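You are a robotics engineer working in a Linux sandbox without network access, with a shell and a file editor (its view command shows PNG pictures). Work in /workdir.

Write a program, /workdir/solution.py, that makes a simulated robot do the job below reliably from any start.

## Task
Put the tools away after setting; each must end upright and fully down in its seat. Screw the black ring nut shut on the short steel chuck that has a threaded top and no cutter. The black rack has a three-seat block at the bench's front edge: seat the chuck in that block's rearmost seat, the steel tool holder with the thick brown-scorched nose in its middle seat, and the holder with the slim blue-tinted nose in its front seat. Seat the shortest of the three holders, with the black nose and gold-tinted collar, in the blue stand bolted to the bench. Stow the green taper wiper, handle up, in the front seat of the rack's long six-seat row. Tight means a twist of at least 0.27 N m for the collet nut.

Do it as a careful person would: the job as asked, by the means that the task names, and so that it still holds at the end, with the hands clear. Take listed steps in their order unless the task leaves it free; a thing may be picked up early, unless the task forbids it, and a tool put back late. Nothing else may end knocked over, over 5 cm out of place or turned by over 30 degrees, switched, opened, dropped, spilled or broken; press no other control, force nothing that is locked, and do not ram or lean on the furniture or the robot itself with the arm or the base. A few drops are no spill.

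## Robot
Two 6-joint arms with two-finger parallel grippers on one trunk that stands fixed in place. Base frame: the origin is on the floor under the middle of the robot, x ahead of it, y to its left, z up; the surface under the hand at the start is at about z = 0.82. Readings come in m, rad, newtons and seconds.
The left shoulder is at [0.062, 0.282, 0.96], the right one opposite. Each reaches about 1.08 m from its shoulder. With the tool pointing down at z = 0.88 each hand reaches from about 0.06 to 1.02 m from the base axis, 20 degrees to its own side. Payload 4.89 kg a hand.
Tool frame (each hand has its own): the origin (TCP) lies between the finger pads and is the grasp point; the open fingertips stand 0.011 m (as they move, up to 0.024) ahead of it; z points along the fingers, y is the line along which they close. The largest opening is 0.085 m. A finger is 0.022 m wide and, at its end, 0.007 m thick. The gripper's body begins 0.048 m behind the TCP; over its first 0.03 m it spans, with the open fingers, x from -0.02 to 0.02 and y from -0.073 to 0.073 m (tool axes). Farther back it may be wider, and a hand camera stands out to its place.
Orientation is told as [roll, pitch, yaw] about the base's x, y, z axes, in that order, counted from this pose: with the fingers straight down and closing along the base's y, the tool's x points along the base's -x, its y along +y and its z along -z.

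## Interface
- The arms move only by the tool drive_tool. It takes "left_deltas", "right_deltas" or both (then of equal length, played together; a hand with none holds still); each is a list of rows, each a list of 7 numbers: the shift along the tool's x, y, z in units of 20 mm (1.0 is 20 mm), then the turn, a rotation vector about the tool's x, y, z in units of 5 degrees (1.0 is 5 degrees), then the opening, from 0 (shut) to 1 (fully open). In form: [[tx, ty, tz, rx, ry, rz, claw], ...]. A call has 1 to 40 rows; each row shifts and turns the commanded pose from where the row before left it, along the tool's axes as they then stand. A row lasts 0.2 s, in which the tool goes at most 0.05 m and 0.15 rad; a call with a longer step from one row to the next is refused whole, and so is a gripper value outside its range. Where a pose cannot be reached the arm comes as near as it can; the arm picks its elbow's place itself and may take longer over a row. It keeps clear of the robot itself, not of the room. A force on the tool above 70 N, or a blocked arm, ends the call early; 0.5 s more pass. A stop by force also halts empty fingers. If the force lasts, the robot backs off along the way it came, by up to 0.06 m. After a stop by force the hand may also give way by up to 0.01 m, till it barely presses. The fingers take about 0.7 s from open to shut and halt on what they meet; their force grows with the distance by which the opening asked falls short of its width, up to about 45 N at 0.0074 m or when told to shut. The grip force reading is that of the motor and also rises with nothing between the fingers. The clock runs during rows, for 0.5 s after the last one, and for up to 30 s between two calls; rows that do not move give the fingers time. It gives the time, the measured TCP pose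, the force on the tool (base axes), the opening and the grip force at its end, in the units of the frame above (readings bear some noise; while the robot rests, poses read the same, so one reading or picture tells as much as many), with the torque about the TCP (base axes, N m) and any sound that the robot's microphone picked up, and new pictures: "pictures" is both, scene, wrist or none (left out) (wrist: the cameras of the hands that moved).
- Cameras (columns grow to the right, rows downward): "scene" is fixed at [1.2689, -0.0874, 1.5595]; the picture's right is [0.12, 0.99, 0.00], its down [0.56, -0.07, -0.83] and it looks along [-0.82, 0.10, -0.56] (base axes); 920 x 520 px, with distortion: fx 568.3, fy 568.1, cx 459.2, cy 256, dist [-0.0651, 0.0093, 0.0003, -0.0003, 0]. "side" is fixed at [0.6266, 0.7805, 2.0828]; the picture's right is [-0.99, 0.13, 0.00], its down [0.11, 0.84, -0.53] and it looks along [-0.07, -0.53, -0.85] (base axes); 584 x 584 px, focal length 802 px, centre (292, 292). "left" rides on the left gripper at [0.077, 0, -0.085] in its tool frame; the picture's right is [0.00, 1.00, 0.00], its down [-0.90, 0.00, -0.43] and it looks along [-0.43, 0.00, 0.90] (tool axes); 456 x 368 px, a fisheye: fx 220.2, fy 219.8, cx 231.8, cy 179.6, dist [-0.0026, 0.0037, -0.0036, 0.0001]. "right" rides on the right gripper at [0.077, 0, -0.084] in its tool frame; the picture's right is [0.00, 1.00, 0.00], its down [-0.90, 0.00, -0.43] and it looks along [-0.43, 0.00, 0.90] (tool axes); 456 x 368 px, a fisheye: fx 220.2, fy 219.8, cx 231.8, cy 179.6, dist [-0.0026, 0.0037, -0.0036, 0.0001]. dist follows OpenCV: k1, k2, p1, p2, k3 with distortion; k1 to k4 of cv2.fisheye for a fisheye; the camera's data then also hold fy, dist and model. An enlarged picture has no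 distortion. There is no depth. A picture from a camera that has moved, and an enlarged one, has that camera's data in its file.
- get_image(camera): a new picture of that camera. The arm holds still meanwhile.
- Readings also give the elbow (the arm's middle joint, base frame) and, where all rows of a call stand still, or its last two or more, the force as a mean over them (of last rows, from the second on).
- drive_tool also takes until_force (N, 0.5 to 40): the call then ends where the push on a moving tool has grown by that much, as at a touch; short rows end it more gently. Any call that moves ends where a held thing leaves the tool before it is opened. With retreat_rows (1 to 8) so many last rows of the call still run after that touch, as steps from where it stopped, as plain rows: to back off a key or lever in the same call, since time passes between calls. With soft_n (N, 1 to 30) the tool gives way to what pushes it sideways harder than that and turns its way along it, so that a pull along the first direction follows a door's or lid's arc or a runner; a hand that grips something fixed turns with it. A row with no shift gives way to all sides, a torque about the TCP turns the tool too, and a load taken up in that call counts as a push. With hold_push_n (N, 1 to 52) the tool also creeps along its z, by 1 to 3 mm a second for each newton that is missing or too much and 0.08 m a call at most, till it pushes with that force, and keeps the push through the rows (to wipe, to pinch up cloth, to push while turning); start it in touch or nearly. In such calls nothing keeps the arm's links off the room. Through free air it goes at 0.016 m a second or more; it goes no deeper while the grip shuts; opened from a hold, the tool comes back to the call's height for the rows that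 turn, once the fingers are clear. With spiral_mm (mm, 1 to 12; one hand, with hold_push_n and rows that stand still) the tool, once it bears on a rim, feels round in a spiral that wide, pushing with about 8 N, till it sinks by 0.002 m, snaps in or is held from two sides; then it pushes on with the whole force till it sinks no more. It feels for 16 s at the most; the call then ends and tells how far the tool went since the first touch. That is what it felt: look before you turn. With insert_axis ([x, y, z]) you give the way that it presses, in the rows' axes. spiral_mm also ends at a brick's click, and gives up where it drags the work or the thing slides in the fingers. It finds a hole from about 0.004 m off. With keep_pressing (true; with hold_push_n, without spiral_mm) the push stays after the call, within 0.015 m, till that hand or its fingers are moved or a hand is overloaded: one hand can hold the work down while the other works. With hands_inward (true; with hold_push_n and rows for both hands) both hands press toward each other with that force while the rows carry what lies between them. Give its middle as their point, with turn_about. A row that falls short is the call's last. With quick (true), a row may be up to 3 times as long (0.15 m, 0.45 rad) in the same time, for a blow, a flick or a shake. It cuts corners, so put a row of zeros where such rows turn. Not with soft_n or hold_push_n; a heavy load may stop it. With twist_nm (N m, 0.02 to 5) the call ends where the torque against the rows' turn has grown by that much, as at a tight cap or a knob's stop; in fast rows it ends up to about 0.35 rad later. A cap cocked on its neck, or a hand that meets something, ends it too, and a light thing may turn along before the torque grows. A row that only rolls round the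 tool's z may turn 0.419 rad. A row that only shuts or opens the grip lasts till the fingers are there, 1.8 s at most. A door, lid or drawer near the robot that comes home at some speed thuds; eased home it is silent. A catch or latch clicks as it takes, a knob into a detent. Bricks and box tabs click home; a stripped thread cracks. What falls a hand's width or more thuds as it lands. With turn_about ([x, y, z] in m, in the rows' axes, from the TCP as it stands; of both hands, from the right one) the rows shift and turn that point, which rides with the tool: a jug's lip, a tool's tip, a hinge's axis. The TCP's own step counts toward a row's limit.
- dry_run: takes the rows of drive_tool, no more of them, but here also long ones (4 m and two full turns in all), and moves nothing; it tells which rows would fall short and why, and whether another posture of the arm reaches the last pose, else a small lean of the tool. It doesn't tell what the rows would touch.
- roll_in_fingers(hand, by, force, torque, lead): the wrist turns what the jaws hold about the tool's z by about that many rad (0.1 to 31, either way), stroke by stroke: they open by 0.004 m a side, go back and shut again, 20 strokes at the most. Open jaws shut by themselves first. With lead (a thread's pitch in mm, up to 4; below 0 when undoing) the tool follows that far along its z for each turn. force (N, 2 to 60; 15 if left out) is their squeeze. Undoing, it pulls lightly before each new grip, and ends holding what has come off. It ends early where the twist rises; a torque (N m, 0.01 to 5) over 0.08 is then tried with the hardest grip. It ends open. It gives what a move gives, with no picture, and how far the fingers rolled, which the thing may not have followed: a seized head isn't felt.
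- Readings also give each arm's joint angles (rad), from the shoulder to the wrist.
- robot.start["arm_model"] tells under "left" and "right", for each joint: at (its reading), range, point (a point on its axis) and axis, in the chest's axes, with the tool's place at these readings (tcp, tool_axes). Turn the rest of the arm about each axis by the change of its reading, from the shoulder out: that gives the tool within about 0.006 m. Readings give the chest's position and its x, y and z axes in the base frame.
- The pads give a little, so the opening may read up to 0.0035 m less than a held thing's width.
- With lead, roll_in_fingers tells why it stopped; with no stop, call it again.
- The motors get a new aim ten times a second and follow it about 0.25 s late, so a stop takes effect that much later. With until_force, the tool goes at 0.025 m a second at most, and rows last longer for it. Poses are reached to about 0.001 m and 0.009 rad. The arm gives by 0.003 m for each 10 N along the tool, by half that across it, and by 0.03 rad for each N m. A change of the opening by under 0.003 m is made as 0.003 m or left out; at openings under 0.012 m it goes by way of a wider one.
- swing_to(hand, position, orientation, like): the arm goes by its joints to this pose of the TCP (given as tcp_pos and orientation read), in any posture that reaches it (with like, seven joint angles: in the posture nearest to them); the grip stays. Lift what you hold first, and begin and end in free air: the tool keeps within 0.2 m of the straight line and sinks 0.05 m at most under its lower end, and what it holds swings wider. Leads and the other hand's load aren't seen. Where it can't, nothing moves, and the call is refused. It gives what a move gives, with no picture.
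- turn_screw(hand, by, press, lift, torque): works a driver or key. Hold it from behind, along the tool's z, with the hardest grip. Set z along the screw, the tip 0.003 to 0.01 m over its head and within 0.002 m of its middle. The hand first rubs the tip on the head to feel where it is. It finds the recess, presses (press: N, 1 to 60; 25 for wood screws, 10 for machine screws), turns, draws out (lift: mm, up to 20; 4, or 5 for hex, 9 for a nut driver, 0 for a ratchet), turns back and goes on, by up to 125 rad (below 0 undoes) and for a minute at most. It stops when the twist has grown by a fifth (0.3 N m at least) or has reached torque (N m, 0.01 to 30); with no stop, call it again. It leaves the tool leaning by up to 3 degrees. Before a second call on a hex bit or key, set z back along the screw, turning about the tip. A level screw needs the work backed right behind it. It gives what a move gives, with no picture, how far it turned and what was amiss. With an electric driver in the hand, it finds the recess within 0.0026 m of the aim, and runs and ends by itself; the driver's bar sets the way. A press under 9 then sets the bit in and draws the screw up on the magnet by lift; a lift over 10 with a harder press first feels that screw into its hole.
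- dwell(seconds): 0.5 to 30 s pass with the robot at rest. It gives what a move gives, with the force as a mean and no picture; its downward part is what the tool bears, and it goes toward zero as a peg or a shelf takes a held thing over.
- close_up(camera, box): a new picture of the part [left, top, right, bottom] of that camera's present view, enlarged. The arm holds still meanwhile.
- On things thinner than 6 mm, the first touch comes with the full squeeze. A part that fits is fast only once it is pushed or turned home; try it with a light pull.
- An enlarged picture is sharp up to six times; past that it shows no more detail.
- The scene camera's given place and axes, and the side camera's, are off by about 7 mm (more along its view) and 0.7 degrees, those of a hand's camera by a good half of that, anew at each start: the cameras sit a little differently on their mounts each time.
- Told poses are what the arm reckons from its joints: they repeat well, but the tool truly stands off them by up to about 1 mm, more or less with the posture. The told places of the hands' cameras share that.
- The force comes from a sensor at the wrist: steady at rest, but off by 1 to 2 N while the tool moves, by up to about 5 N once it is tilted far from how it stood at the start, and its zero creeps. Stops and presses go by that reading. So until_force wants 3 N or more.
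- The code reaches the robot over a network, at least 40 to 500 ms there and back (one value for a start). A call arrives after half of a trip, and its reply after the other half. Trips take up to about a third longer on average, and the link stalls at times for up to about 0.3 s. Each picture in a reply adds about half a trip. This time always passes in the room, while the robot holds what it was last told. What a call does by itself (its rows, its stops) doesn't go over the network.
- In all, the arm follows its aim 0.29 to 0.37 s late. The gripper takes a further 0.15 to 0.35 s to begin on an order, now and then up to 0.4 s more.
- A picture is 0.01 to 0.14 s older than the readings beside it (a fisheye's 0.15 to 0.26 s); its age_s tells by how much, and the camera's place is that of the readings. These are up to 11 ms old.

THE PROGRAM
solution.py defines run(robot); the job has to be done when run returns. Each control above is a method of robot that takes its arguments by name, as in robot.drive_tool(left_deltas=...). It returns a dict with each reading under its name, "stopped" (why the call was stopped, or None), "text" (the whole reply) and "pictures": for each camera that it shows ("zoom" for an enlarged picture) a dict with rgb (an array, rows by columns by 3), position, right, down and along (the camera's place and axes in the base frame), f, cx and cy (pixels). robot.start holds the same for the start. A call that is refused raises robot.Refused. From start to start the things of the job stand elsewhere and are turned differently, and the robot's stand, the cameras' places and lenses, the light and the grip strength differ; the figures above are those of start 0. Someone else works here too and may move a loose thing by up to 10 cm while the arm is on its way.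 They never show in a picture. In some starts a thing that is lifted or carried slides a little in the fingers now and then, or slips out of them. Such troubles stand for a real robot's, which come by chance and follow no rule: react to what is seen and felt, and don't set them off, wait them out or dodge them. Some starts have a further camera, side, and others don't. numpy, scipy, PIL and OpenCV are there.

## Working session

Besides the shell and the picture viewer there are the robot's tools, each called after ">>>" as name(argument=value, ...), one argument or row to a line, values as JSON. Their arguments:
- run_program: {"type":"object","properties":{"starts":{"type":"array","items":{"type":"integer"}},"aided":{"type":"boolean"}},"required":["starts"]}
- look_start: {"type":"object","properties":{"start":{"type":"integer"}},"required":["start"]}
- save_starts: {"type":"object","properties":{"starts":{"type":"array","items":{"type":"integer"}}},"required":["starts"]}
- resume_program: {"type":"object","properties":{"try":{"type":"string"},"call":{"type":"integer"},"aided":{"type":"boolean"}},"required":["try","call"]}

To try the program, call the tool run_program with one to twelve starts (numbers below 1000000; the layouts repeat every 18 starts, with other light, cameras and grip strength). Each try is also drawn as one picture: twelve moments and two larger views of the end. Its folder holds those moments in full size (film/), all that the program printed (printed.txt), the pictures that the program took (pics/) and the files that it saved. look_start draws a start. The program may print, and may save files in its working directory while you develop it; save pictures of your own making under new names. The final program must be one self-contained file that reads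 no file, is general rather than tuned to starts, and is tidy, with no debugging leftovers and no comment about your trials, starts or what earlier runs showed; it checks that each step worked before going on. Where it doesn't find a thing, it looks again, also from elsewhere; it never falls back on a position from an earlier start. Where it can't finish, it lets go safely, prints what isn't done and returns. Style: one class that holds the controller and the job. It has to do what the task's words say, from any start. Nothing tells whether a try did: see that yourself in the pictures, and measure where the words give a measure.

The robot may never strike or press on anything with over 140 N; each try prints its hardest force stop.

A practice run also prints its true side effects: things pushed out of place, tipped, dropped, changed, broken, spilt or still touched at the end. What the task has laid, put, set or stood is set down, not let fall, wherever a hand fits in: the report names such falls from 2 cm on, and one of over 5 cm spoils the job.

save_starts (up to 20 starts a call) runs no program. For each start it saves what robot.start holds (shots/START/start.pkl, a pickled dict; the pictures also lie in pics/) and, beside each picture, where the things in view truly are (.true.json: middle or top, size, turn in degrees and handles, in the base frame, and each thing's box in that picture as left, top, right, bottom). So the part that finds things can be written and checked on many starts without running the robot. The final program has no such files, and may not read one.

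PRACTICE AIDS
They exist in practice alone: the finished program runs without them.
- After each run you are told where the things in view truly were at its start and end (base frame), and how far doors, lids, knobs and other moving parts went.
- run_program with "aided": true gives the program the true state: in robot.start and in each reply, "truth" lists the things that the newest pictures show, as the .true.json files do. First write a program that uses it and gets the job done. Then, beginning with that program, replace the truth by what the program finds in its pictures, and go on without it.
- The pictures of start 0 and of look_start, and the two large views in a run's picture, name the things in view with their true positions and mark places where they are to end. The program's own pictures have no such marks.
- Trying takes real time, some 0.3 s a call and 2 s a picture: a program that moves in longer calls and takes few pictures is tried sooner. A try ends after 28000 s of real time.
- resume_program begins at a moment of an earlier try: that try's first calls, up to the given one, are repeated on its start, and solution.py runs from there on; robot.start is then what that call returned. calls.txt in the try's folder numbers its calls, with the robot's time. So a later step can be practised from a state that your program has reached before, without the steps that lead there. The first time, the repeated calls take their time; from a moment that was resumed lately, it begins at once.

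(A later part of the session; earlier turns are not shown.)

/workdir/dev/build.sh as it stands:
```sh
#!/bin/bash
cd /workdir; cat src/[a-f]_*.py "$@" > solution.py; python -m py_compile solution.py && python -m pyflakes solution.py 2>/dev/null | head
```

```bash
cd /workdir && sed -n 300,540p src/e_*.py
```

```text
            sight = self.obstacles.query(target + chain(0.3, 0.9, 16)[:, None, None] * (eyes - target))[0].min(0)
            cost = self.awkwardness(poses) + 3 * ramp(sight, 0.035, 0.01) + np.abs(poses[:, 4] + 20 * DEG)
            cost[self.room(poses)[0].min(1) < 0.015] = np.inf
            while len(views) < count and np.isfinite(cost).any():
                best = np.argmin(cost + 0.3 * np.abs(poses[:, 5] - self.pose[5]))
                self.travel(poses[best])
                views.append(self.look())
                cost = cost + 6 * ramp(np.linalg.norm(eyes - eyes[best], axis=1), 0.2, 0.05)
                cost[best] = np.inf
        self.carve(views)
        return views

    def overview(self, far=False):
        """Views of the whole work area, or of its far part."""
        self.take_hand('right')
        self.set_gap(MAX_GAP)
        stations = ([(0.2, -0.7, 20), (0.25, -0.42, 20), (0.22, -0.2, 25), (0.1, -0.3, 40)] if far else
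                    [(0.1, -0.23, 0), (0.14, -0.43, 0), (0.12, -0.66, 0), (-0.07, -0.58, 20), (-0.07, -0.28, 20)])
        views = [view for x, y, tilt in stations
                 for view in self.look_from(tool_pose(self.front + [x, y, 0.17], 0, tilt * DEG))]
        self.carve(views)
        return views

    def carve(self, views):
        if self.heights.size and views:
            heights = carve(views, self.cells.reshape(-1, 3)).reshape(self.heights.shape)
            self.heights = np.minimum(self.heights, heights)

    def not_clutter(self, thing):
        """Takes one of the job's things out of the map of clutter."""
        reach = {'nut': 0.05, 'bare chuck': 0.09}.get(thing.name, 0.062)
        self.heights[np.linalg.norm(self.cells[..., :2] - thing.foot[:2], axis=2) < reach] = 0

    def others(self, name):
        return [thing for other, thing in self.things.items() if other not in (name, 'bare chuck')]

    def find_upright(self, views, name, feet):
        thing = search(views, name, feet, UP + 0 * feet, (0.005, 1e-4, 1e-4))
        return thing if thing and thing.score > FOUND else None

    def find_unmoved(self, views, name):
        """A thing that plainly still stands where it is known to."""
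        thing = self.things.get(name)
        if thing and thing.axis[2] > 0.99:
            thing = search(views, name, thing.foot[None], thing.axis[None], (0.005, 0.003, 0.05))
            return thing if thing and thing.score > SURE else None

    def find_anyhow(self, views, name, points, least=FOUND):
        """A thing that stands or lies on one of these points, or sits in or on a seat or on the chuck."""
        points = points[points[:, 0] > self.front[0] - 0.075]
        perches = [rim - depth * UP for rim in self.seats.values() for depth in (0, SEAT_DEPTH)]
        if name == 'nut':
            perches += [self.floor('black') + height * UP for height in (NUT_ON_THREAD, SHAPES['bare chuck'].height)]
        upright = search(views, name, *standing_places(points, perches), (0.005, 0.003, 0.05), self.others(name))
        if upright and upright.score > SURE and name != 'nut':
            return upright
        fallen = search(views, name, *fallen_places(views, name, points), (0.008, 0.008, 0.15), self.others(name))
        best = max(filter(None, (upright, fallen)), key=lambda thing: thing.score, default=None)
        return best if best and best.score > least else None

    def by_rack(self, points, margin):
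        return (points[..., 1] > self.front[1] - 0.052 - margin) & (points[..., 0] > self.front[0] - 0.06 - margin)

    def find_near(self, views, name, points):
        """Looks for a thing over these points of the bench: on the bench, under the rack, on low things or the rack."""
        raised = np.vstack([points + 0.013 * UP, points + 0.028 * UP,
                            points[self.by_rack(points, 0)] + (RACK_TOP - BENCH) * UP])
        return (self.find_anyhow(views, name, points)
                or self.find_anyhow([covered(view, self.fixtures) for view in views], name,
                                    points[self.by_rack(points, 0.1)])
                or self.find_anyhow(views, name, raised, SURE))

    def wider_looks(self):
        """Set after set of views in which to find a thing that is not where it was."""
        yield self.overview()
        for back in (0.08, 0.22):
            yield self.look_around(np.r_[self.front[:2] + [back, -0.02], BENCH + 0.03])
        yield self.overview(far=True)
        yield self.look_around(self.front + [0.15, 0.08, 0])
        yield self.overview()

    def guesses(self, name):
        """Places at which to look for a thing from close by: where it was last, then what wider views suggest."""
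        fell = name not in self.things
        if not fell:
            yield middle_of(self.things[name])
        elif name in self.lost:
            yield self.lost[name]
        for views in filter(None, self.wider_looks()):
            self.follow_others(views, name, fell)
            for x in (-0.1, 0.25):
                tiles = (self.area(0.004, (x, y), (x + 0.35, y + 0.3)) for y in (-0.95, -0.65, -0.35, -0.05))
                found = filter(None, (self.find_near(views, name, tile) for tile in tiles))
                yield from map(middle_of, sorted(found, key=lambda thing: -thing.score))

    def locate(self, name):
        """Finds a thing from close by. A doubtful sight of a fallen one counts only if there is no better anywhere."""
        fell = name not in self.things
        doubtful = {}
        for near in self.guesses(name):
            for _ in range(3):
                views = self.look_around(near)
                points = grid(near - 0.17, near + 0.17, 0.003, BENCH).reshape(-1, 3)
                found = views and (self.find_unmoved(views, name) or self.find_near(views, name, points))
                if not found:
                    break
                if fell and name not in self.lost:
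                    self.not_clutter(found)
                thing = self.things[name] = at_rest(found)
                self.follow_others(views, name, fell)
                if np.linalg.norm(middle_of(thing) - near) > 0.06:
                    near = middle_of(thing)
                elif fell and thing.axis[2] < 0.9 and found.score < SURE:
                    doubtful[found.score] = thing
                    break
                else:
                    return thing
        if not doubtful:
            self.things.pop(name, None)
            raise LookupError(WORDS[name] + ' was not found')
        self.things[name] = doubtful[max(doubtful)]
        self.map_obstacles()
        return self.things[name]

    def follow_others(self, views, name, fell):
        """Notes where the other loose things in these views are now; one that fell may have knocked them over."""
        for other, thing in self.things.items():
            if other != name and thing.foot[2] < BENCH + 0.005 and thing.axis[2] > 0.9:
                feet = grid(thing.foot - 0.12, thing.foot + 0.12, 0.004, BENCH).reshape(-1, 3)
                now = self.find_upright(views, other, feet) or fell and self.find_anyhow(views, other, feet)
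                if now and now.score > 1.3 * FOUND and np.linalg.norm(now.foot - thing.foot) > 0.008:
                    self.things[other] = now
        self.map_obstacles()

    def look_at_held(self, sway=20 * DEG):
        """Measures how the gripped thing sits in the fingers now, if it has swung by up to the sway; gives the view."""
        view = self.look()
        thing, grip, closing = self.held_thing(), self.pose[:3], tool_axes(self.pose)[:, 1]
        shape, across = SHAPES[thing.name], np.cross(closing, thing.axis)
        height = (grip - thing.foot) @ thing.axis
        slides = np.arange(-0.09, 0.011, 0.001)
        misfit = np.abs(width_at(thing.name, height - slides) - self.gap)
        slides = slides[(misfit < misfit.min() + 0.005) & (height - slides < shape.height + 0.022)]
        slide, swing = (part.ravel() for part in np.meshgrid(slides, np.arange(-sway, sway, 0.6 * DEG)))

        def place(slide, swing, aside=0., offset=0., roll=0.):
            turn = Rotation.from_rotvec(np.multiply.outer(swing, closing) + roll * across)
            foot = turn.apply(thing.foot - grip + np.multiply.outer(slide, thing.axis))
            return grip + foot + aside * across + offset * closing, turn.apply(thing.axis)

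        feet, axes = place(slide, swing)
        scores = rough_scores([view], shape, feet, axes) - np.abs(slide) - 0.07 * np.abs(swing) / sway
        results = []
        for i in best_spots(feet, scores, 5, 0.003):
            x, matched, visible = fit(lambda x: [(view, shape, *place(*x))], [slide[i], swing[i], 0, 0, 0],
                                      [0.004, 0.05, 0.001, 0.0006, 0.006], (6, 3, 2))
            results.append((matched[0] / (visible[0] + 20) - abs(x[0]) - 0.07 * abs(x[1]) / sway, *x))
        score, *x = max(results)
        if score > 0.12:
            thing.foot, thing.axis = place(*x)
        self.note_held(thing)
        return view

    # ------------------------------------------------------------ learning the bench

    def find_rack(self):
        """A first idea of where the rack's front is."""
        start = self.robot.start
        views = [make_view(start['pictures'][hand], np.r_[start[hand + '_tcp_pos'], start[hand + '_orientation']],
                           MAX_GAP, self.mount[hand]) for hand in HANDS]
        self.take_hand('left')
        for x, y in ((0.55, 0.3), (0.55, 0.15), (0.55, 0.45), (0.4, 0.3), (0.7, 0.3)):
            views += self.look_from(tool_pose([x, y, 1.32], 0))
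            rows = seat_rows(merged([find_rings(view) for view in views]))
            if len(rows) > 1:
                return np.r_[min(rows[0][0][0], rows[1][0][0]), rows[0][0][1:]]
        raise RuntimeError('the rack was not found')

    def measure_rack(self, target, stations):
        """Calibrates the working hand's camera on the rack's rings; gives the short and the long row of seats."""
        views = []
        for further in (0, 0.05, 0.1):
            for turn, tilt, distance in stations:
                views += self.look_from(self.aimed(target + [further, 0, 0], distance + further, turn, tilt))
            self.mount[self.hand], rings = calibrate(views)
            rows = seat_rows(rings)
            if len(rows) > 1 and len(rows[0]) == 3 and abs(rows[0][0][0] - rows[1][0][0]) < 0.05:
                return views, rows[0], rows[1]
        raise RuntimeError("the rack's seats were not made out")

    def survey(self):
        """Finds the seats, the things of the job and whatever else stands on the bench."""
        front = self.find_rack()
        self.fixtures = grid(front - 0.06, front + [0.7, 0.22, 0], 0.015, RACK_TOP).reshape(-1, 3)
        self.obstacles = cKDTree(self.fixtures)
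        views, block, row = self.measure_rack(front + [0.09, 0.02, 0], [
            (0, 0, 0.3), (-110, 0, 0.24), (-60, 30, 0.28), (0, 40, 0.25), (50, -20, 0.28), (120, 0, 0.24)])
        self.seats = {'chuck': block[2], 'wiper': row[0]}
        self.take_hand('right')
        more, block, _ = self.measure_rack(block[0], [
            (120, 0, 0.26), (50, 10, 0.28), (0, 30, 0.3), (0, 45, 0.25), (-60, 25, 0.26), (-110, 0, 0.26)])
        self.seats.update(blue=block[0], brown=block[1])
        self.front = block[0]
        self.fixtures = np.vstack([solid(np.r_[self.front[:2], BENCH], *box) for box in RACK])
        self.obstacles = cKDTree(self.fixtures)
        views = [read_colours(view, self.area(0.01)) for view in views + more]
        self.bench_colour = np.median([view.bench for view in views], axis=0)

        seen = []
        for far in (False, True, False):
            seen = seen[-5:] + self.overview(far)
            views += seen
            for name in {'bare chuck', 'nut', 'wiper', *HOLDERS} - set(self.things):
                sunk = STAND_TOP - SEAT_DEPTH - BENCH if name == 'bare chuck' else 0
                thing = self.find_upright(seen, name, self.area(0.004) + sunk * UP)
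                if thing:
                    self.things[name] = thing
            if len(self.things) == 6:
                break
        if 'bare chuck' not in self.things:
            raise RuntimeError('the stand with the chuck was not found')
        stand = self.seats['black'] = np.r_[self.things['bare chuck'].foot[:2], STAND_TOP]
        plate = grid(stand - 0.056, stand + 0.056, 0.008, BENCH + 0.014).reshape(-1, 3)
        self.fixtures = np.vstack([self.fixtures, plate, skin('stand', stand, UP)])

        self.cells = grid(self.front[:2] - [0.07, 1], self.front[:2] + [0.6, -0.05], 0.01, BENCH)
        self.heights = np.full(self.cells.shape[:2], 0.4)
        self.carve(views)
        for thing in self.things.values():
            self.not_clutter(thing)
        self.map_obstacles()
        return True
```

```bash
cd /workdir && cat src/f_*.py
```

```text
    # ------------------------------------------------------------ taking and putting down

    def grasp_poses(self, thing, height, tilt):
        """Poses that grip a thing at a height on its axis, leaning from the axis by the tilt, from all sides."""
        upright = np.array([tool_pose(UP, turn * DEG, tilt * DEG) for turn in range(0, 360, 10)])
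        axes = Rotation.from_rotvec(lean_of(thing.axis)).as_matrix() @ tool_axes(upright)
        return pose_of(thing.foot + height * thing.axis - 0.0057 * abs(np.sin(tilt * DEG)) * axes[..., 2], axes)

    def approach_cost(self, hand, poses, gap):
        """The cost of coming to each pose along the fingers, or of leaving it that way."""
        cost = np.zeros(len(poses))
        for back in chain(0, STANDOFF, 5):
            live = np.isfinite(cost)
            if live.any():
                cost[live] = np.maximum(cost[live], self.awkwardness(backed(poses[live], back), gap, hand))
        return cost

    def placing_cost(self, hand, poses, gap):
        """The cost of lowering a thing from above to each pose and leaving it there."""
        above = self.awkwardness(shifted(poses, 0.07 * UP), gap, hand)
        return np.maximum(above, self.approach_cost(hand, poses, gap))

    def opening(self, name, height):
        return min(width_at(name, height) + 0.024, MAX_GAP)

    def goal_of(self, name):
        """Where a thing's foot is to go."""
        return self.floor('black') + 0.1 * UP if name == 'nut' else self.floor(name)

    def plan_grasp(self, thing):
        """Cost, hand, pose and height of the best grip on an upright thing, with an eye on putting it at its goal."""
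        there = SimpleNamespace(foot=self.goal_of(thing.name), axis=UP)
        rise = max(there.foot[2] - thing.foot[2], 0) + 0.07
        options = []
        for hand, (height, tilt, cost) in product(HANDS, GRIPS[thing.name]):
            poses, gap = self.grasp_poses(thing, height, tilt), self.opening(thing.name, height)
            cost = (cost + self.approach_cost(hand, poses, gap) + 0.5 * (hand != self.hand)
                    + np.minimum(self.awkwardness(shifted(poses, rise * UP), gap, hand) / 2, 2))
            then = self.placing_cost(hand, self.grasp_poses(there, height, tilt), gap).min()
            options.append((cost.min() + min(then, 50), hand, poses[cost.argmin()], height))
        return min(options, key=lambda option: option[0])

    def plan_any_grasp(self, thing, heights, shorts, leans):
        """The best grip at any of these heights and leans from a thing's axis, as plan_grasp gives it."""
        options = [NO_GRIP]
        for height, short, lean in product(heights, shorts, leans):
            height = SHAPES[thing.name].height - height if thing.axis[2] < -0.7 else height
            poses = backed(self.grasp_poses(thing, height, lean), short)
            poses = poses[tool_axes(poses)[:, 2, 2] < -0.25]
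            slant = tool_axes(poses)[:, 2]
            for hand in HANDS if len(poses) else ():
                cost = (self.approach_cost(hand, poses, self.opening(thing.name, height)) + 3 * np.abs(slant[:, 1])
                        + 1 + slant[:, 2] + 0.5 * (hand != self.hand) + 100 * (short - shorts[0]))
                options.append((cost.min(), hand, poses[cost.argmin()], height))
        return min(options, key=lambda option: option[0])

    def plan_righting(self, thing):
        """A grip on a fallen thing with which the hand can stand it up, else one to lay it so that the next can."""
        short, heights = FALLEN_GRIPS[thing.name]
        if self.by_rack(skin(thing.name, thing.foot, thing.axis), 0.005).any() and height_over_bench(thing) < 0.05:
            return NO_GRIP
        height, leans = RIGHTING[thing.name]
        cost, *grip = self.plan_any_grasp(thing, [height], [short], leans)
        if np.isfinite(cost):
            return cost, *grip
        cost, *grip = self.plan_any_grasp(thing, heights[:1], [short], (75, 90, 112, 135, -90, -112, -135))
        return cost + 20, *grip

    def recheck(self, thing, limit):
        """Looks whether a thing is still where it was; gives how far a new fit puts it from there."""
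        firm = abs(height_over_bench(thing)) < 0.001
        now = placed([self.look()], thing.name, thing.foot, thing.axis,
                     (0.003, 1e-4, 1e-4) if firm else (0.0015, 0.001, 0.01), (8, 4, 2))
        shift = (middle_of(now) - middle_of(thing)) * [1, 1, 0]
        if now.edges < FOUND or np.linalg.norm(shift) > limit:
            raise RuntimeError(WORDS[thing.name] + ' has moved')
        thing.foot = thing.foot + shift
        return shift

    def grasp(self, thing, cost, hand, pose, height):
        """Comes to a thing along the fingers, looking on the way, and shuts the fingers on it."""
        if not np.isfinite(cost):
            raise RuntimeError('no room to grip ' + WORDS[thing.name])
        self.take_hand(hand)
        self.set_gap(self.opening(thing.name, height))
        self.travel(backed(pose, STANDOFF))
        pose = shifted(pose, self.recheck(thing, 0.007))
        self.move(backed(pose, 0.045))
        pose = shifted(pose, self.recheck(thing, 0.004))
        if not self.feel(pose, 7):
            self.settle(pose, 0.0015)
        elif apart(self.pose, pose) > 0.005:
            raise self.snagged('the hand met something on its way to ' + WORDS[thing.name], self.pose)
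        self.set_gap(0)
        closing = tool_axes(self.pose)[:, 1]
        width = width_at(thing.name, height)
        if not width - 0.006 < self.gap < (width if thing.axis[2] > 0.9 else 2 * SHAPES[thing.name].radius) + 0.006:
            raise self.snagged('the fingers missed ' + WORDS[thing.name], self.pose)
        thing.foot = thing.foot + closing * ((self.pose[:3] - thing.foot - height * thing.axis) @ closing)
        self.note_held(self.things.pop(thing.name))
        self.map_obstacles()

    def lift(self):
        """Raises the gripped thing off what it stands on or sits in; puts it back if it has slid in the fingers."""
        foot, grip = self.held_thing().foot, self.held
        rise = 0.02 + max([0] + [rim[2] - foot[2] for rim in self.seats.values() if np.linalg.norm(rim - foot) < 0.04])
        self.move(shifted(self.pose, rise * UP), pace=(0.008, 0.05))
        if grip.name in HOLDERS and self.held_thing().axis[2] < 0.7:
            self.move(shifted(self.pose, 0.04 * UP), pace=(0.008, 0.05))
            self.look_at_held(SWUNG)
        elif grip.name != 'nut' and self.held_thing().axis[2] > 0.9:
            self.look_at_held()
            if np.linalg.norm(self.held.foot - grip.foot) > 0.013:
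                self.lower(rise + 0.01)
                self.release()
                raise RuntimeError(WORDS[grip.name] + ' slid in the fingers')

    def drag_clear(self, thing):
        """Grips a thing that lies under or against something wherever there is room, and brings it into the open."""
        short, heights = FALLEN_GRIPS[thing.name]
        self.grasp(thing, *self.plan_any_grasp(thing, heights, [short, short + 0.006], np.r_[15:166:15, -165:-14:15]))
        points = skin(thing.name, thing.foot, thing.axis)
        least, best = np.inf, None
        for distance, angle in product((0.03, 0.05, 0.08, 0.11, 0.15), range(0, 360, 30)):
            path = chain(0 * UP, distance * heading(angle * DEG), int(distance / 0.008))
            touching = (self.obstacles.query(points + path[:, None])[0] < 0.008).sum(1)
            room = self.room(shifted(self.pose, path), self.gap, loaded=False)[0].min(1)
            if (touching.max() <= touching[0] + 3 and touching[-1] == 0 and room.min() > min(room[0] - 0.001, 0.004)
                    and middle_of(thing)[0] + path[-1, 0] > min(middle_of(thing)[0], self.front[0] - 0.02)):
                moved = SimpleNamespace(name=thing.name, foot=thing.foot + path[-1], axis=thing.axis)
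                cost = 30 * distance + min((self.plan_grasp if thing.axis[2] > 0.7 else self.plan_righting)(moved)[0],
                                           60 + 200 * moved.foot[1] - 200 * thing.foot[1])
                if cost < least:
                    least, best = cost, path[-1]
        if best is not None:
            self.feel(shifted(self.pose, best), 18)
            self.release()
        elif self.by_rack(points, 0.005).any():
            raise RuntimeError(WORDS[thing.name] + ' is hemmed in under the rack')
        else:
            self.lift()
            self.set_aside()

    def take(self, name):
        """Finds a thing, takes it and lifts it clear. One that has fallen is first stood up on the bench."""
        for _ in range(6):
            thing = self.locate(name)
            upright = thing.axis[2] > np.cos(30 * DEG)
            grip = self.plan_grasp(thing) if upright else self.plan_righting(thing)
            if not np.isfinite(grip[0]) and (height_over_bench(thing) < 0.005 or not upright):
                self.drag_clear(thing)
                continue
            self.grasp(thing, *grip)
            self.lift()
            if upright:
                return
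            self.set_aside()
        raise RuntimeError(WORDS[name] + ' could not be stood up')

    def release(self):
        """Opens the fingers and draws them back from what they held."""
        if self.held:
            self.things[self.held.name] = self.held_thing()
        self.set_gap(max(self.gap + 0.024, 0.05))
        self.map_obstacles()
        self.move(backed(self.pose, STANDOFF), pace=CARRY)

    def ways_to_put(self, point, up=None):
        """The poses that put the held thing on a point, turned every way, and their costs."""
        poses = np.array([self.unwound(self.pose_holding(point, turn * DEG, up)) for turn in range(0, 360, 10)])
        cost = self.placing_cost(self.hand, poses, min(self.gap + 0.024, MAX_GAP))
        return poses, cost + 0.3 * np.abs(poses[:, 5] - self.pose[5])

    def lower(self, distance, pace=CREEP):
        """Lowers the held thing till something bears it."""
        light = self.held.name in ('nut', 'wiper')
        return self.feel(shifted(self.pose, -distance * UP), 6 if light else 14, pace)

    def plan_aside(self, up):
        """The pose that puts the held thing on a free spot where it can well be taken again; None if there is none."""
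        spots = self.area(0.015, (0.02, -0.75), (0.26, -0.12))
        room = np.min([self.obstacles.query(spots + z * UP)[0] for z in (0.02, 0.06, 0.1)], axis=0)
        costs = (4 * np.linalg.norm((spots - self.held_thing().foot)[:, :2], axis=1) + 4 * ramp(room, 0.11, 0.03)
                 + ramp(spots[:, 0] - self.front[0], 0.1, 0.02))
        plan_next = self.plan_grasp if up is None else self.plan_righting
        least, best = np.inf, None
        for i in best_spots(spots, -costs, 24, 0.05):
            if costs[i] + 4 > least:
                break
            poses, now = self.ways_to_put(spots[i] + 0.006 * UP, up)
            for j in [now.argmin()] if up is None else range(0, len(poses), 2):
                thing = self.held_thing(poses[j])
                if costs[i] + now[j] < least and self.obstacles.query(skin(**vars(thing)))[0].min() > 0.015:
                    cost = costs[i] + now[j] + min(plan_next(thing)[0], 60)
                    if cost < least:
                        least, best = cost, poses[j]
        return best

    def set_aside(self):
        """Puts the held thing down on the bench: upright if the grip allows, else lying."""
        for _ in range(3):
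            axis = self.held.axis
            pose = self.plan_aside(None) if axis[2] < -np.cos(82 * DEG) else None
            pose = self.plan_aside(unit(axis[2] * axis - UP)) if pose is None else pose
            if pose is None:
                raise RuntimeError('no free spot for ' + WORDS[self.held.name])
            self.travel(shifted(pose, 0.03 * UP))
            if self.held_thing().axis[2] < 0.9 or self.held.name == 'nut':
                break
            self.look_at_held(SWUNG)
            if self.held.axis @ axis > np.cos(4 * DEG):
                break
        self.lower(0.08)
        if height_over_bench(self.held_thing()) > 0.02:
            mishap = self.snagged('something is in the way of ' + WORDS[self.held.name], self.pose)
            self.move(shifted(self.pose, 0.03 * UP))
            raise mishap
        self.release()

    def recover(self):
        """After a mishap: puts down what is still in the fingers, or notes where it was lost, and draws back."""
        for last in (False, False, True):
            try:
                self.state = self.robot.dwell(seconds=1)
                if self.held and self.gap < 0.005:
                    foot = self.held_thing().foot
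                    self.lost[self.held.name] = np.r_[foot[:2], (RACK_TOP if self.by_rack(foot, 0) else BENCH) + 0.03]
                    self.held = None
                if not self.held:
                    return self.back_off()
                self.look_at_held()
                if height_over_bench(self.held_thing()) < 0.003:
                    return self.release()
                if not last:
                    return self.set_aside()
                self.lower(0.4)
                self.release()
            except self.mishaps:
                continue

    def back_off(self):
        """Opens the empty hand and draws it back along the fingers if it is near anything."""
        self.set_gap(max(self.gap + 0.024, 0.05) if self.claw[self.hand] < 0.5 else self.gap)
        if self.room(self.pose[None])[0].min() < 0.03:
            self.move(backed(self.pose, 0.07), pace=CARRY)

    # ------------------------------------------------------------ seating

    def floor(self, name):
        return self.seats[name] - SEAT_DEPTH * UP

    def insert(self, name):
        """Lowers the held thing into its seat, and lets go only once it is all the way down."""
        rim = self.seats[name]
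        shape = SHAPES['stand' if name == 'black' else 'seat']
        for _ in range(6):
            view = self.look_at_held()
            foot = self.held_thing().foot
            depth = rim[2] - foot[2]
            if depth > SEAT_DEPTH - 0.004:
                return self.release()
            x, matched, visible = fit(lambda x: [(view, shape, x, UP)], rim, [0.002, 0.002, 0.0005])
            aim = x if matched[0] > 0.15 * visible[0] and np.linalg.norm(x - rim) < 0.005 else rim
            if abs(depth) < 0.005:      # it stands on the rim, so its foot is where the line of sight meets that level
                aim = aim - (foot - view.origin) * (aim[2] - foot[2]) / (foot[2] - view.origin[2]) * [1, 1, 0]
            if depth > -0.005:
                self.move(shifted(self.pose, (depth + 0.01) * UP))
            self.settle(self.pose_holding(aim + 0.01 * UP))
            self.lower(SEAT_DEPTH + 0.025)
            if self.held_thing().foot[2] < self.floor(name)[2] + 0.003:
                return self.release()
        self.move(shifted(self.pose, (SEAT_DEPTH + 0.02) * UP))
        raise RuntimeError(WORDS[name] + ' did not go down into its seat')

    def is_seated(self, name, views):
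        """Whether these views show a thing upright and all the way down in its seat."""
        thing = placed(views, name, self.floor(name), UP, (0.001, 0.004, 0.02), (8, 4, 2))
        good = (thing.edges > FOUND and np.linalg.norm(thing.foot - self.floor(name)) < 0.005
                and thing.axis[2] > np.cos(4 * DEG))
        if good:
            self.things[name] = thing
        return good

    def check_seated(self, name):
        views = self.look_around(self.floor(name) + SHAPES[name].height / 2 * UP, 1, 0.27)
        return bool(views) and self.is_seated(name, views)

    def stow(self, name):
        """Puts a thing into its seat; tells whether it is seen there."""
        self.take_hand('right' if name in HOLDERS else 'left')
        for other in self.things.values():
            if np.linalg.norm(other.foot - self.floor(name)) < 0.04:
                if other.name != name:
                    raise LookupError('its seat is taken by ' + WORDS[other.name])
                if self.check_seated(name):
                    return True
        for other, place in self.lost.items():
            if other in ORDER and other not in (name, *self.things) and np.linalg.norm(place - self.seats[name]) < 0.06:
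                raise LookupError(WORDS[other] + ' may have fallen into its seat')
        self.take(name)
        poses, cost = self.ways_to_put(self.floor(name))
        if not np.isfinite(cost).any():
            self.set_aside()
            return False
        self.travel(shifted(poses[cost.argmin()], (SEAT_DEPTH + 0.035) * UP))
        self.insert(name)
        return self.is_seated(name, [self.look()])

    # ------------------------------------------------------------ the nut

    def measure_chuck(self):
        """The foot point of the chuck in the stand, from close views."""
        chuck = self.things['bare chuck']
        views = self.look_around(chuck.foot + 0.08 * UP, 2, 0.19)
        chuck = placed(views, 'bare chuck', chuck.foot, UP, (0.003, 0.0005, 1e-4), (8, 4, 2))
        if chuck.edges > FOUND:
            self.things['bare chuck'] = chuck
        return self.things['bare chuck'].foot

    def sweep(self, point):
        """The widest range of yaws through which the hand can turn over a point, the highest first."""
        yaws = posture(self.arm, tool_pose(point, 0)[None])[0][0] + np.arange(-160, 161, 10) * DEG
        room = self.room(np.array([tool_pose(point, yaw) for yaw in yaws]), 0.064, loaded=False)[0].min(1)
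        clear = room > max(0, min(0.012, room.max() - 0.002))
        runs = np.split(np.arange(len(yaws)), np.flatnonzero(~clear))
        run = max((run[clear[run]] for run in runs), key=len)
        if len(run) < 7:
            raise RuntimeError('no room to turn the nut')
        return yaws[run[-1]], yaws[run[0]]

    def turning(self, angle, step):
        """Rows that turn the hand clockwise about its own axis."""
        count = int(np.ceil(abs(angle) / step))
        return [[0., 0., 0., 0., 0., float(angle / count / DEG / 5), self.claw[self.hand]]] * count

    def regrip(self, point, yaw):
        """Lets go of the nut on the chuck, turns the hand to this yaw and grips it again."""
        self.set_gap(0.064)
        self.move(tool_pose(point + 0.004 * UP, self.pose[5]))
        self.move(tool_pose(point + 0.004 * UP, yaw))
        self.settle(tool_pose(point, yaw))
        self.set_gap(0)
        if abs(self.gap - width_at('nut', 0.015)) > 0.003:
            self.turned = None
            raise RuntimeError('the nut is not on the chuck')

    def start_nut(self):
        """Brings the nut over the chuck and lowers it onto the thread."""
        self.take_hand('left')
        chuck = self.measure_chuck()
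        self.take('nut')
        over = chuck + 0.125 * UP
        if not np.isfinite(self.placing_cost(self.hand, tool_pose(chuck + 0.11 * UP, 0)[None], 0.064)[0]):
            self.set_aside()
            return False
        self.travel(self.pose_holding(over, self.sweep(chuck + 0.11 * UP)[0] - self.pose_holding(over)[5]))
        for width in (3, 4, 5):
            self.look_at_held()
            self.settle(self.pose_holding(chuck + 0.104 * UP))
            self.lower(0.03, (0.002, 0.03))
            if self.held_thing().foot[2] - chuck[2] > NUT_ON_THREAD + 0.004:
                self.drive(self.still(2), hold_push_n=10, spiral_mm=width)
            if self.held_thing().foot[2] - chuck[2] < NUT_ON_THREAD + 0.004:
                self.lost['nut'] = middle_of(self.held_thing())
                self.held, self.turned = None, 0.
                return True
            self.move(shifted(self.pose, 0.025 * UP))
        raise RuntimeError('the nut did not go onto the thread')

    def run_nut(self, point, angle, twist):
        """Turns the nut stroke by stroke, by this angle (below 0: off) or till the twist rises."""
        first, last = self.sweep(point)[::1 if angle > 0 else -1]
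        goal = self.turned + angle
        while (goal - self.turned) * np.sign(angle) > 0:
            if self.claw[self.hand] > 0 or abs(self.pose[5] - last) < 0.5:
                self.regrip(point, first)
            before = self.pose[5]
            stopped = self.drive(self.turning(before - last, 20 * DEG), hold_push_n=12, twist_nm=twist)
            self.turned += before - self.pose[5]
            if stopped or abs(before - self.pose[5]) < 0.1:
                return

    def tighten(self, point):
        """Presses the fingertips on the nut's top and turns it. Gives the twist reached and the height of the top.

        The push keeps the chuck from spinning in the stand, and all the twist that is read goes through the nut.
        """
        over = tool_pose(point + 0.035 * UP, np.mean(self.sweep(point)) + 20 * DEG)
        self.set_gap(0.064)
        self.move(np.r_[over[:5], self.pose[5]])
        self.move(over)
        self.set_gap(0.033)
        self.settle(over)
        rest = self.twist
        self.feel(shifted(over, -0.025 * UP), 5, (0.002, 0.03))
        top = self.pose[2] - FINGERTIPS
        twist = 0.
        self.drive([[0., 0., 0.1, 0., 0., 0., self.claw[self.hand]]] * 5)
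        for _ in range(5):
            self.drive(self.still(10) + self.turning(8 * DEG, 0.5 * DEG) + self.still(3), hold_push_n=48)
            twist = max(twist, self.twist - rest)
            if twist > TIGHT:
                break
        self.drive([[0., 0., -0.4, 0., 0., 0., self.claw[self.hand]]] * 5)
        self.move(shifted(over, 0.03 * UP))
        return twist, top

    def screw_nut(self):
        """Screws the nut onto the chuck; tells whether it is down and tight."""
        if self.turned is None and not self.start_nut():
            return False
        chuck = self.things['bare chuck'].foot
        shut = chuck[2] + NUT_SHUT + SHAPES['nut'].height
        point = np.r_[self.lost['nut'][:2], shut + 0.001]
        self.run_nut(point, 6 * np.pi, 0.14)
        twist, top = self.tighten(point)
        if twist > TIGHT_ENOUGH and top < shut + 0.0025 and self.turned > 2 * np.pi:
            self.things['chuck'] = SimpleNamespace(name='chuck', foot=self.things.pop('bare chuck').foot, axis=UP)
            self.map_obstacles()
            print('The nut is shut with a twist of %.2f N m.' % twist)
            return True
        if twist > TIGHT_ENOUGH or top > shut + 0.005:
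            self.run_nut(point, -min(self.turned, 4 * np.pi) - np.pi, 1.)
            self.turned = None
            raise RuntimeError('the nut went on askew')
        raise RuntimeError('the nut reached a twist of only %.2f N m' % twist)

    # ------------------------------------------------------------ all of it

    def attempt(self, step, *arguments):
        """Tries a step till it has worked; gives None, or why it has not."""
        why = 'it did not come out right'
        for _ in range(TRIES):
            try:
                if step(*arguments):
                    return None
            except self.mishaps as mishap:
                why = str(mishap)
                print('Trying again: %s.' % why)
                self.recover()
            except LookupError as reason:
                self.recover()
                return str(reason)
        return why

    def do_job(self):
        """Does the steps in their order, looks at every seat once more, and prints what is not done."""
        undone = {'the whole job': self.attempt(self.survey)}
        if not any(undone.values()):
            undone['screwing the nut shut'] = self.attempt(self.screw_nut)
            if undone['screwing the nut shut']:
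                undone['seating the chuck'] = 'its nut is not shut'
            for name in ORDER + ORDER:
                step = 'seating ' + WORDS[name]
                undone[step] = undone.get(step) or self.attempt(self.stow, name)
        undone['drawing the hand back'] = self.attempt(self.park)
        print('\n'.join('Not done: %s (%s).' % item for item in undone.items() if item[1]) or 'All is put away.')


def run(robot):
    ToolStower(robot).do_job()
```

```bash
cd /workdir && cat dev/hooks.py && dev/build.sh dev/hooks.py && wc -l solution.py
```

```text
import pickle, traceback, time
KIND={0.174:'brown',0.185:'blue',0.154:'black'}
NAMES={'collet nut':'nut','collet chuck':'chuck','taper wiper':'wiper','assembly stand':'stand'}
np.set_printoptions(suppress=True,linewidth=250,precision=3)
_print=print
def print(*a,**k):
    if not str(a[0]).startswith(('Trying','The nut is')): _print(*a,**k)
class Spy:
    def __init__(s,r,dev): s._r=r; s._d=dev; s.start=r.start; s.Refused=r.Refused; s.n=0
    def __getattr__(s,k):
        f=getattr(s._r,k)
        def g(**kw):
            rep=f(**kw); s.n+=1; s._d.saw(k,kw,rep); return rep
        return g
class Dev(ToolStower):
    def __init__(s,robot):
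        s.T={}; s.out=[]; s.f=open('log.txt','w'); s.short=[]; s.ctx=''
        super().__init__(Spy(robot,s)); s.saw('start',{},robot.start)
    def saw(s,k,kw,rep):
        for t in rep.get('truth') or []:
            n=t['name']; n=KIND.get(max(t['size']),n) if n=='tool holder' else NAMES.get(n,n)
            s.T[n]=t
        if k=='drive_tool':
            h=s.hand; rows=kw.get(h+'_deltas',[]); o={a:b for a,b in kw.items() if 'deltas' not in a}
            heard=[l for l in rep['text'].split('\n') if 'heard' in l]
            print('   #%d t%.0f'%(s.robot.n,rep['clock']),h[0],len(rows),o or '',rep[h+'_tcp_pos'],np.round(np.degrees(rep[h+'_orientation']),1),'F',rep[h+'_contact_force'],'T',rep[h+'_wrist_torque'],'gap',rep[h+'_finger_gap'],rep[h+'_grasp_force'],(rep['stopped'] or '')[:90],*heard,file=s.f,flush=True)
    def log(s,*w):
        print('#%d'%s.robot.n,*w,file=s.f,flush=True)
        if w[0]=='MISHAP' and 'Error' in traceback.format_exc()[-200:] and 'RuntimeError' not in traceback.format_exc()[-300:]: print(traceback.format_exc(),file=s.f)
        if w[0] in('MISHAP','MISHAP2','twist','UNDONE'): s.short.append('T%.2f'%w[1] if w[0]=='twist' else '#%d '%s.robot.n+' '.join(str(x).replace('the ','').replace(' in fingers','')[:45] for x in w if x!='MISHAP'))
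    def err(s,name,foot,axis):
        t=s.T.get(name.replace('bare ',''))
        if not t or 'centre' not in t: return ''
        h=0.098 if 'chuck' in name else SHAPES[name].height
        return 'err %s tilt %.1f true %s'%(np.round((foot+axis*h/2-t['centre'])*1000,1),np.degrees(np.arccos(min(axis[2],1))),t['tilt'])
    def look(s):
        v=super().look()
        import inspect
        tag=inspect.stack()[1].function+'<'+inspect.stack()[2].function
        s.out.append(dict(tag=tag,n=s.robot.n,hand=s.hand,pic=dict(rgb=v.rgb,position=v.told_origin,right=v.told_axes[0],down=v.told_axes[1],along=v.told_axes[2],f=v.focal[0],fy=v.focal[1],cx=v.centre[0],cy=v.centre[1],dist=v.dist,model='fisheye'),pose=s.pose,gap=s.gap,T=dict(s.T),held=s.held and dict(vars(s.held)),things={k:dict(foot=t.foot,axis=t.axis) for k,t in s.things.items()}))
        s.log('look',len(s.out)-1,tag); return v
    def look_at_held(s,*k):
        a=s.held; v=super().look_at_held(*k); b=s.held; s.out[-1]['held2']=dict(vars(b))
        s.log('held',b.name,'shift',np.round((b.foot-a.foot)*1000,1),'turn %.1f'%np.degrees(np.arccos(min(1,a.axis@b.axis))),s.err(b.name,s.held_thing().foot,s.held_thing().axis)); return v
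    def locate(s,name):
        old=s.things.get(name)
        try: t=super().locate(name)
        except LookupError:
            s.short.append('LOST %s %s'%(name,s.T.get(name,{}).get('centre'))); raise
        if t.axis[2]<0.9: s.short.append('%s@%.0f'%(name,np.degrees(np.arccos(t.axis[2]))))
        elif old is not None and np.linalg.norm(old.foot-t.foot)>0.015: s.short.append('%s moved %.2f'%(name,np.linalg.norm(old.foot-t.foot)))
        s.log('located',name,t.foot,t.axis,'%.2f'%t.edges,s.err(name,t.foot,t.axis)); return t
    def recheck(s,t,limit):
        try: d=super().recheck(t,limit); s.log('recheck',t.name,np.round(d*1000,1),s.err(t.name,t.foot,t.axis)); return d
        except RuntimeError: s.log('recheck FAILED',t.name,s.err(t.name,t.foot,t.axis)); raise
    def measure_chuck(s):
        f=super().measure_chuck(); s.log('chuck',s.err('chuck',f,UP)); return f
    def is_seated(s,name,views):
        r=super().is_seated(name,views); t=placed(views, name, s.floor(name), UP, (0.001, 0.004, 0.02), (8, 4, 2)); s.log('seated',name,r,'%.2f'%t.edges,np.round((t.foot-s.floor(name))*1000,1),s.err(name,t.foot,t.axis)); return r
    def survey(s):
        super().survey()
        s.log('mounts',*[np.round(m*1000,1) for m in s.mount.values()])
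        for n,t in s.things.items(): s.log('survey',n,'%.2f'%t.score,t.foot,s.err(n,t.foot,t.axis))
        return True
    def attempt(s,step,*a):
        def f(*a):
            try: return step(*a)
            except Exception as e:
                s.log('MISHAP',str(e))
                if type(e) not in (RuntimeError,LookupError): print(traceback.format_exc(),file=s.f); s.short.append('EXC '+type(e).__name__)
                raise
        return super().attempt(f,*a)
    def tighten(s,p):
        r=super().tighten(p); s.log('twist',r[0],'top',r[1],s.turned/DEG); return r
    def dump(s):
        pickle.dump(s.out,open('views.pkl','wb'))
        pickle.dump({k:getattr(s,k) for k in('mount','seats','front','cells','heights','fixtures')},open('world.pkl','wb'))
def run(robot):
    d=Dev(robot)
    try: d.do_job()
    except Exception: print(traceback.format_exc()[-700:]); d.log(traceback.format_exc())
    finally: d.dump(); print('; '.join(d.short)[-900:])
1731 solution.py
```

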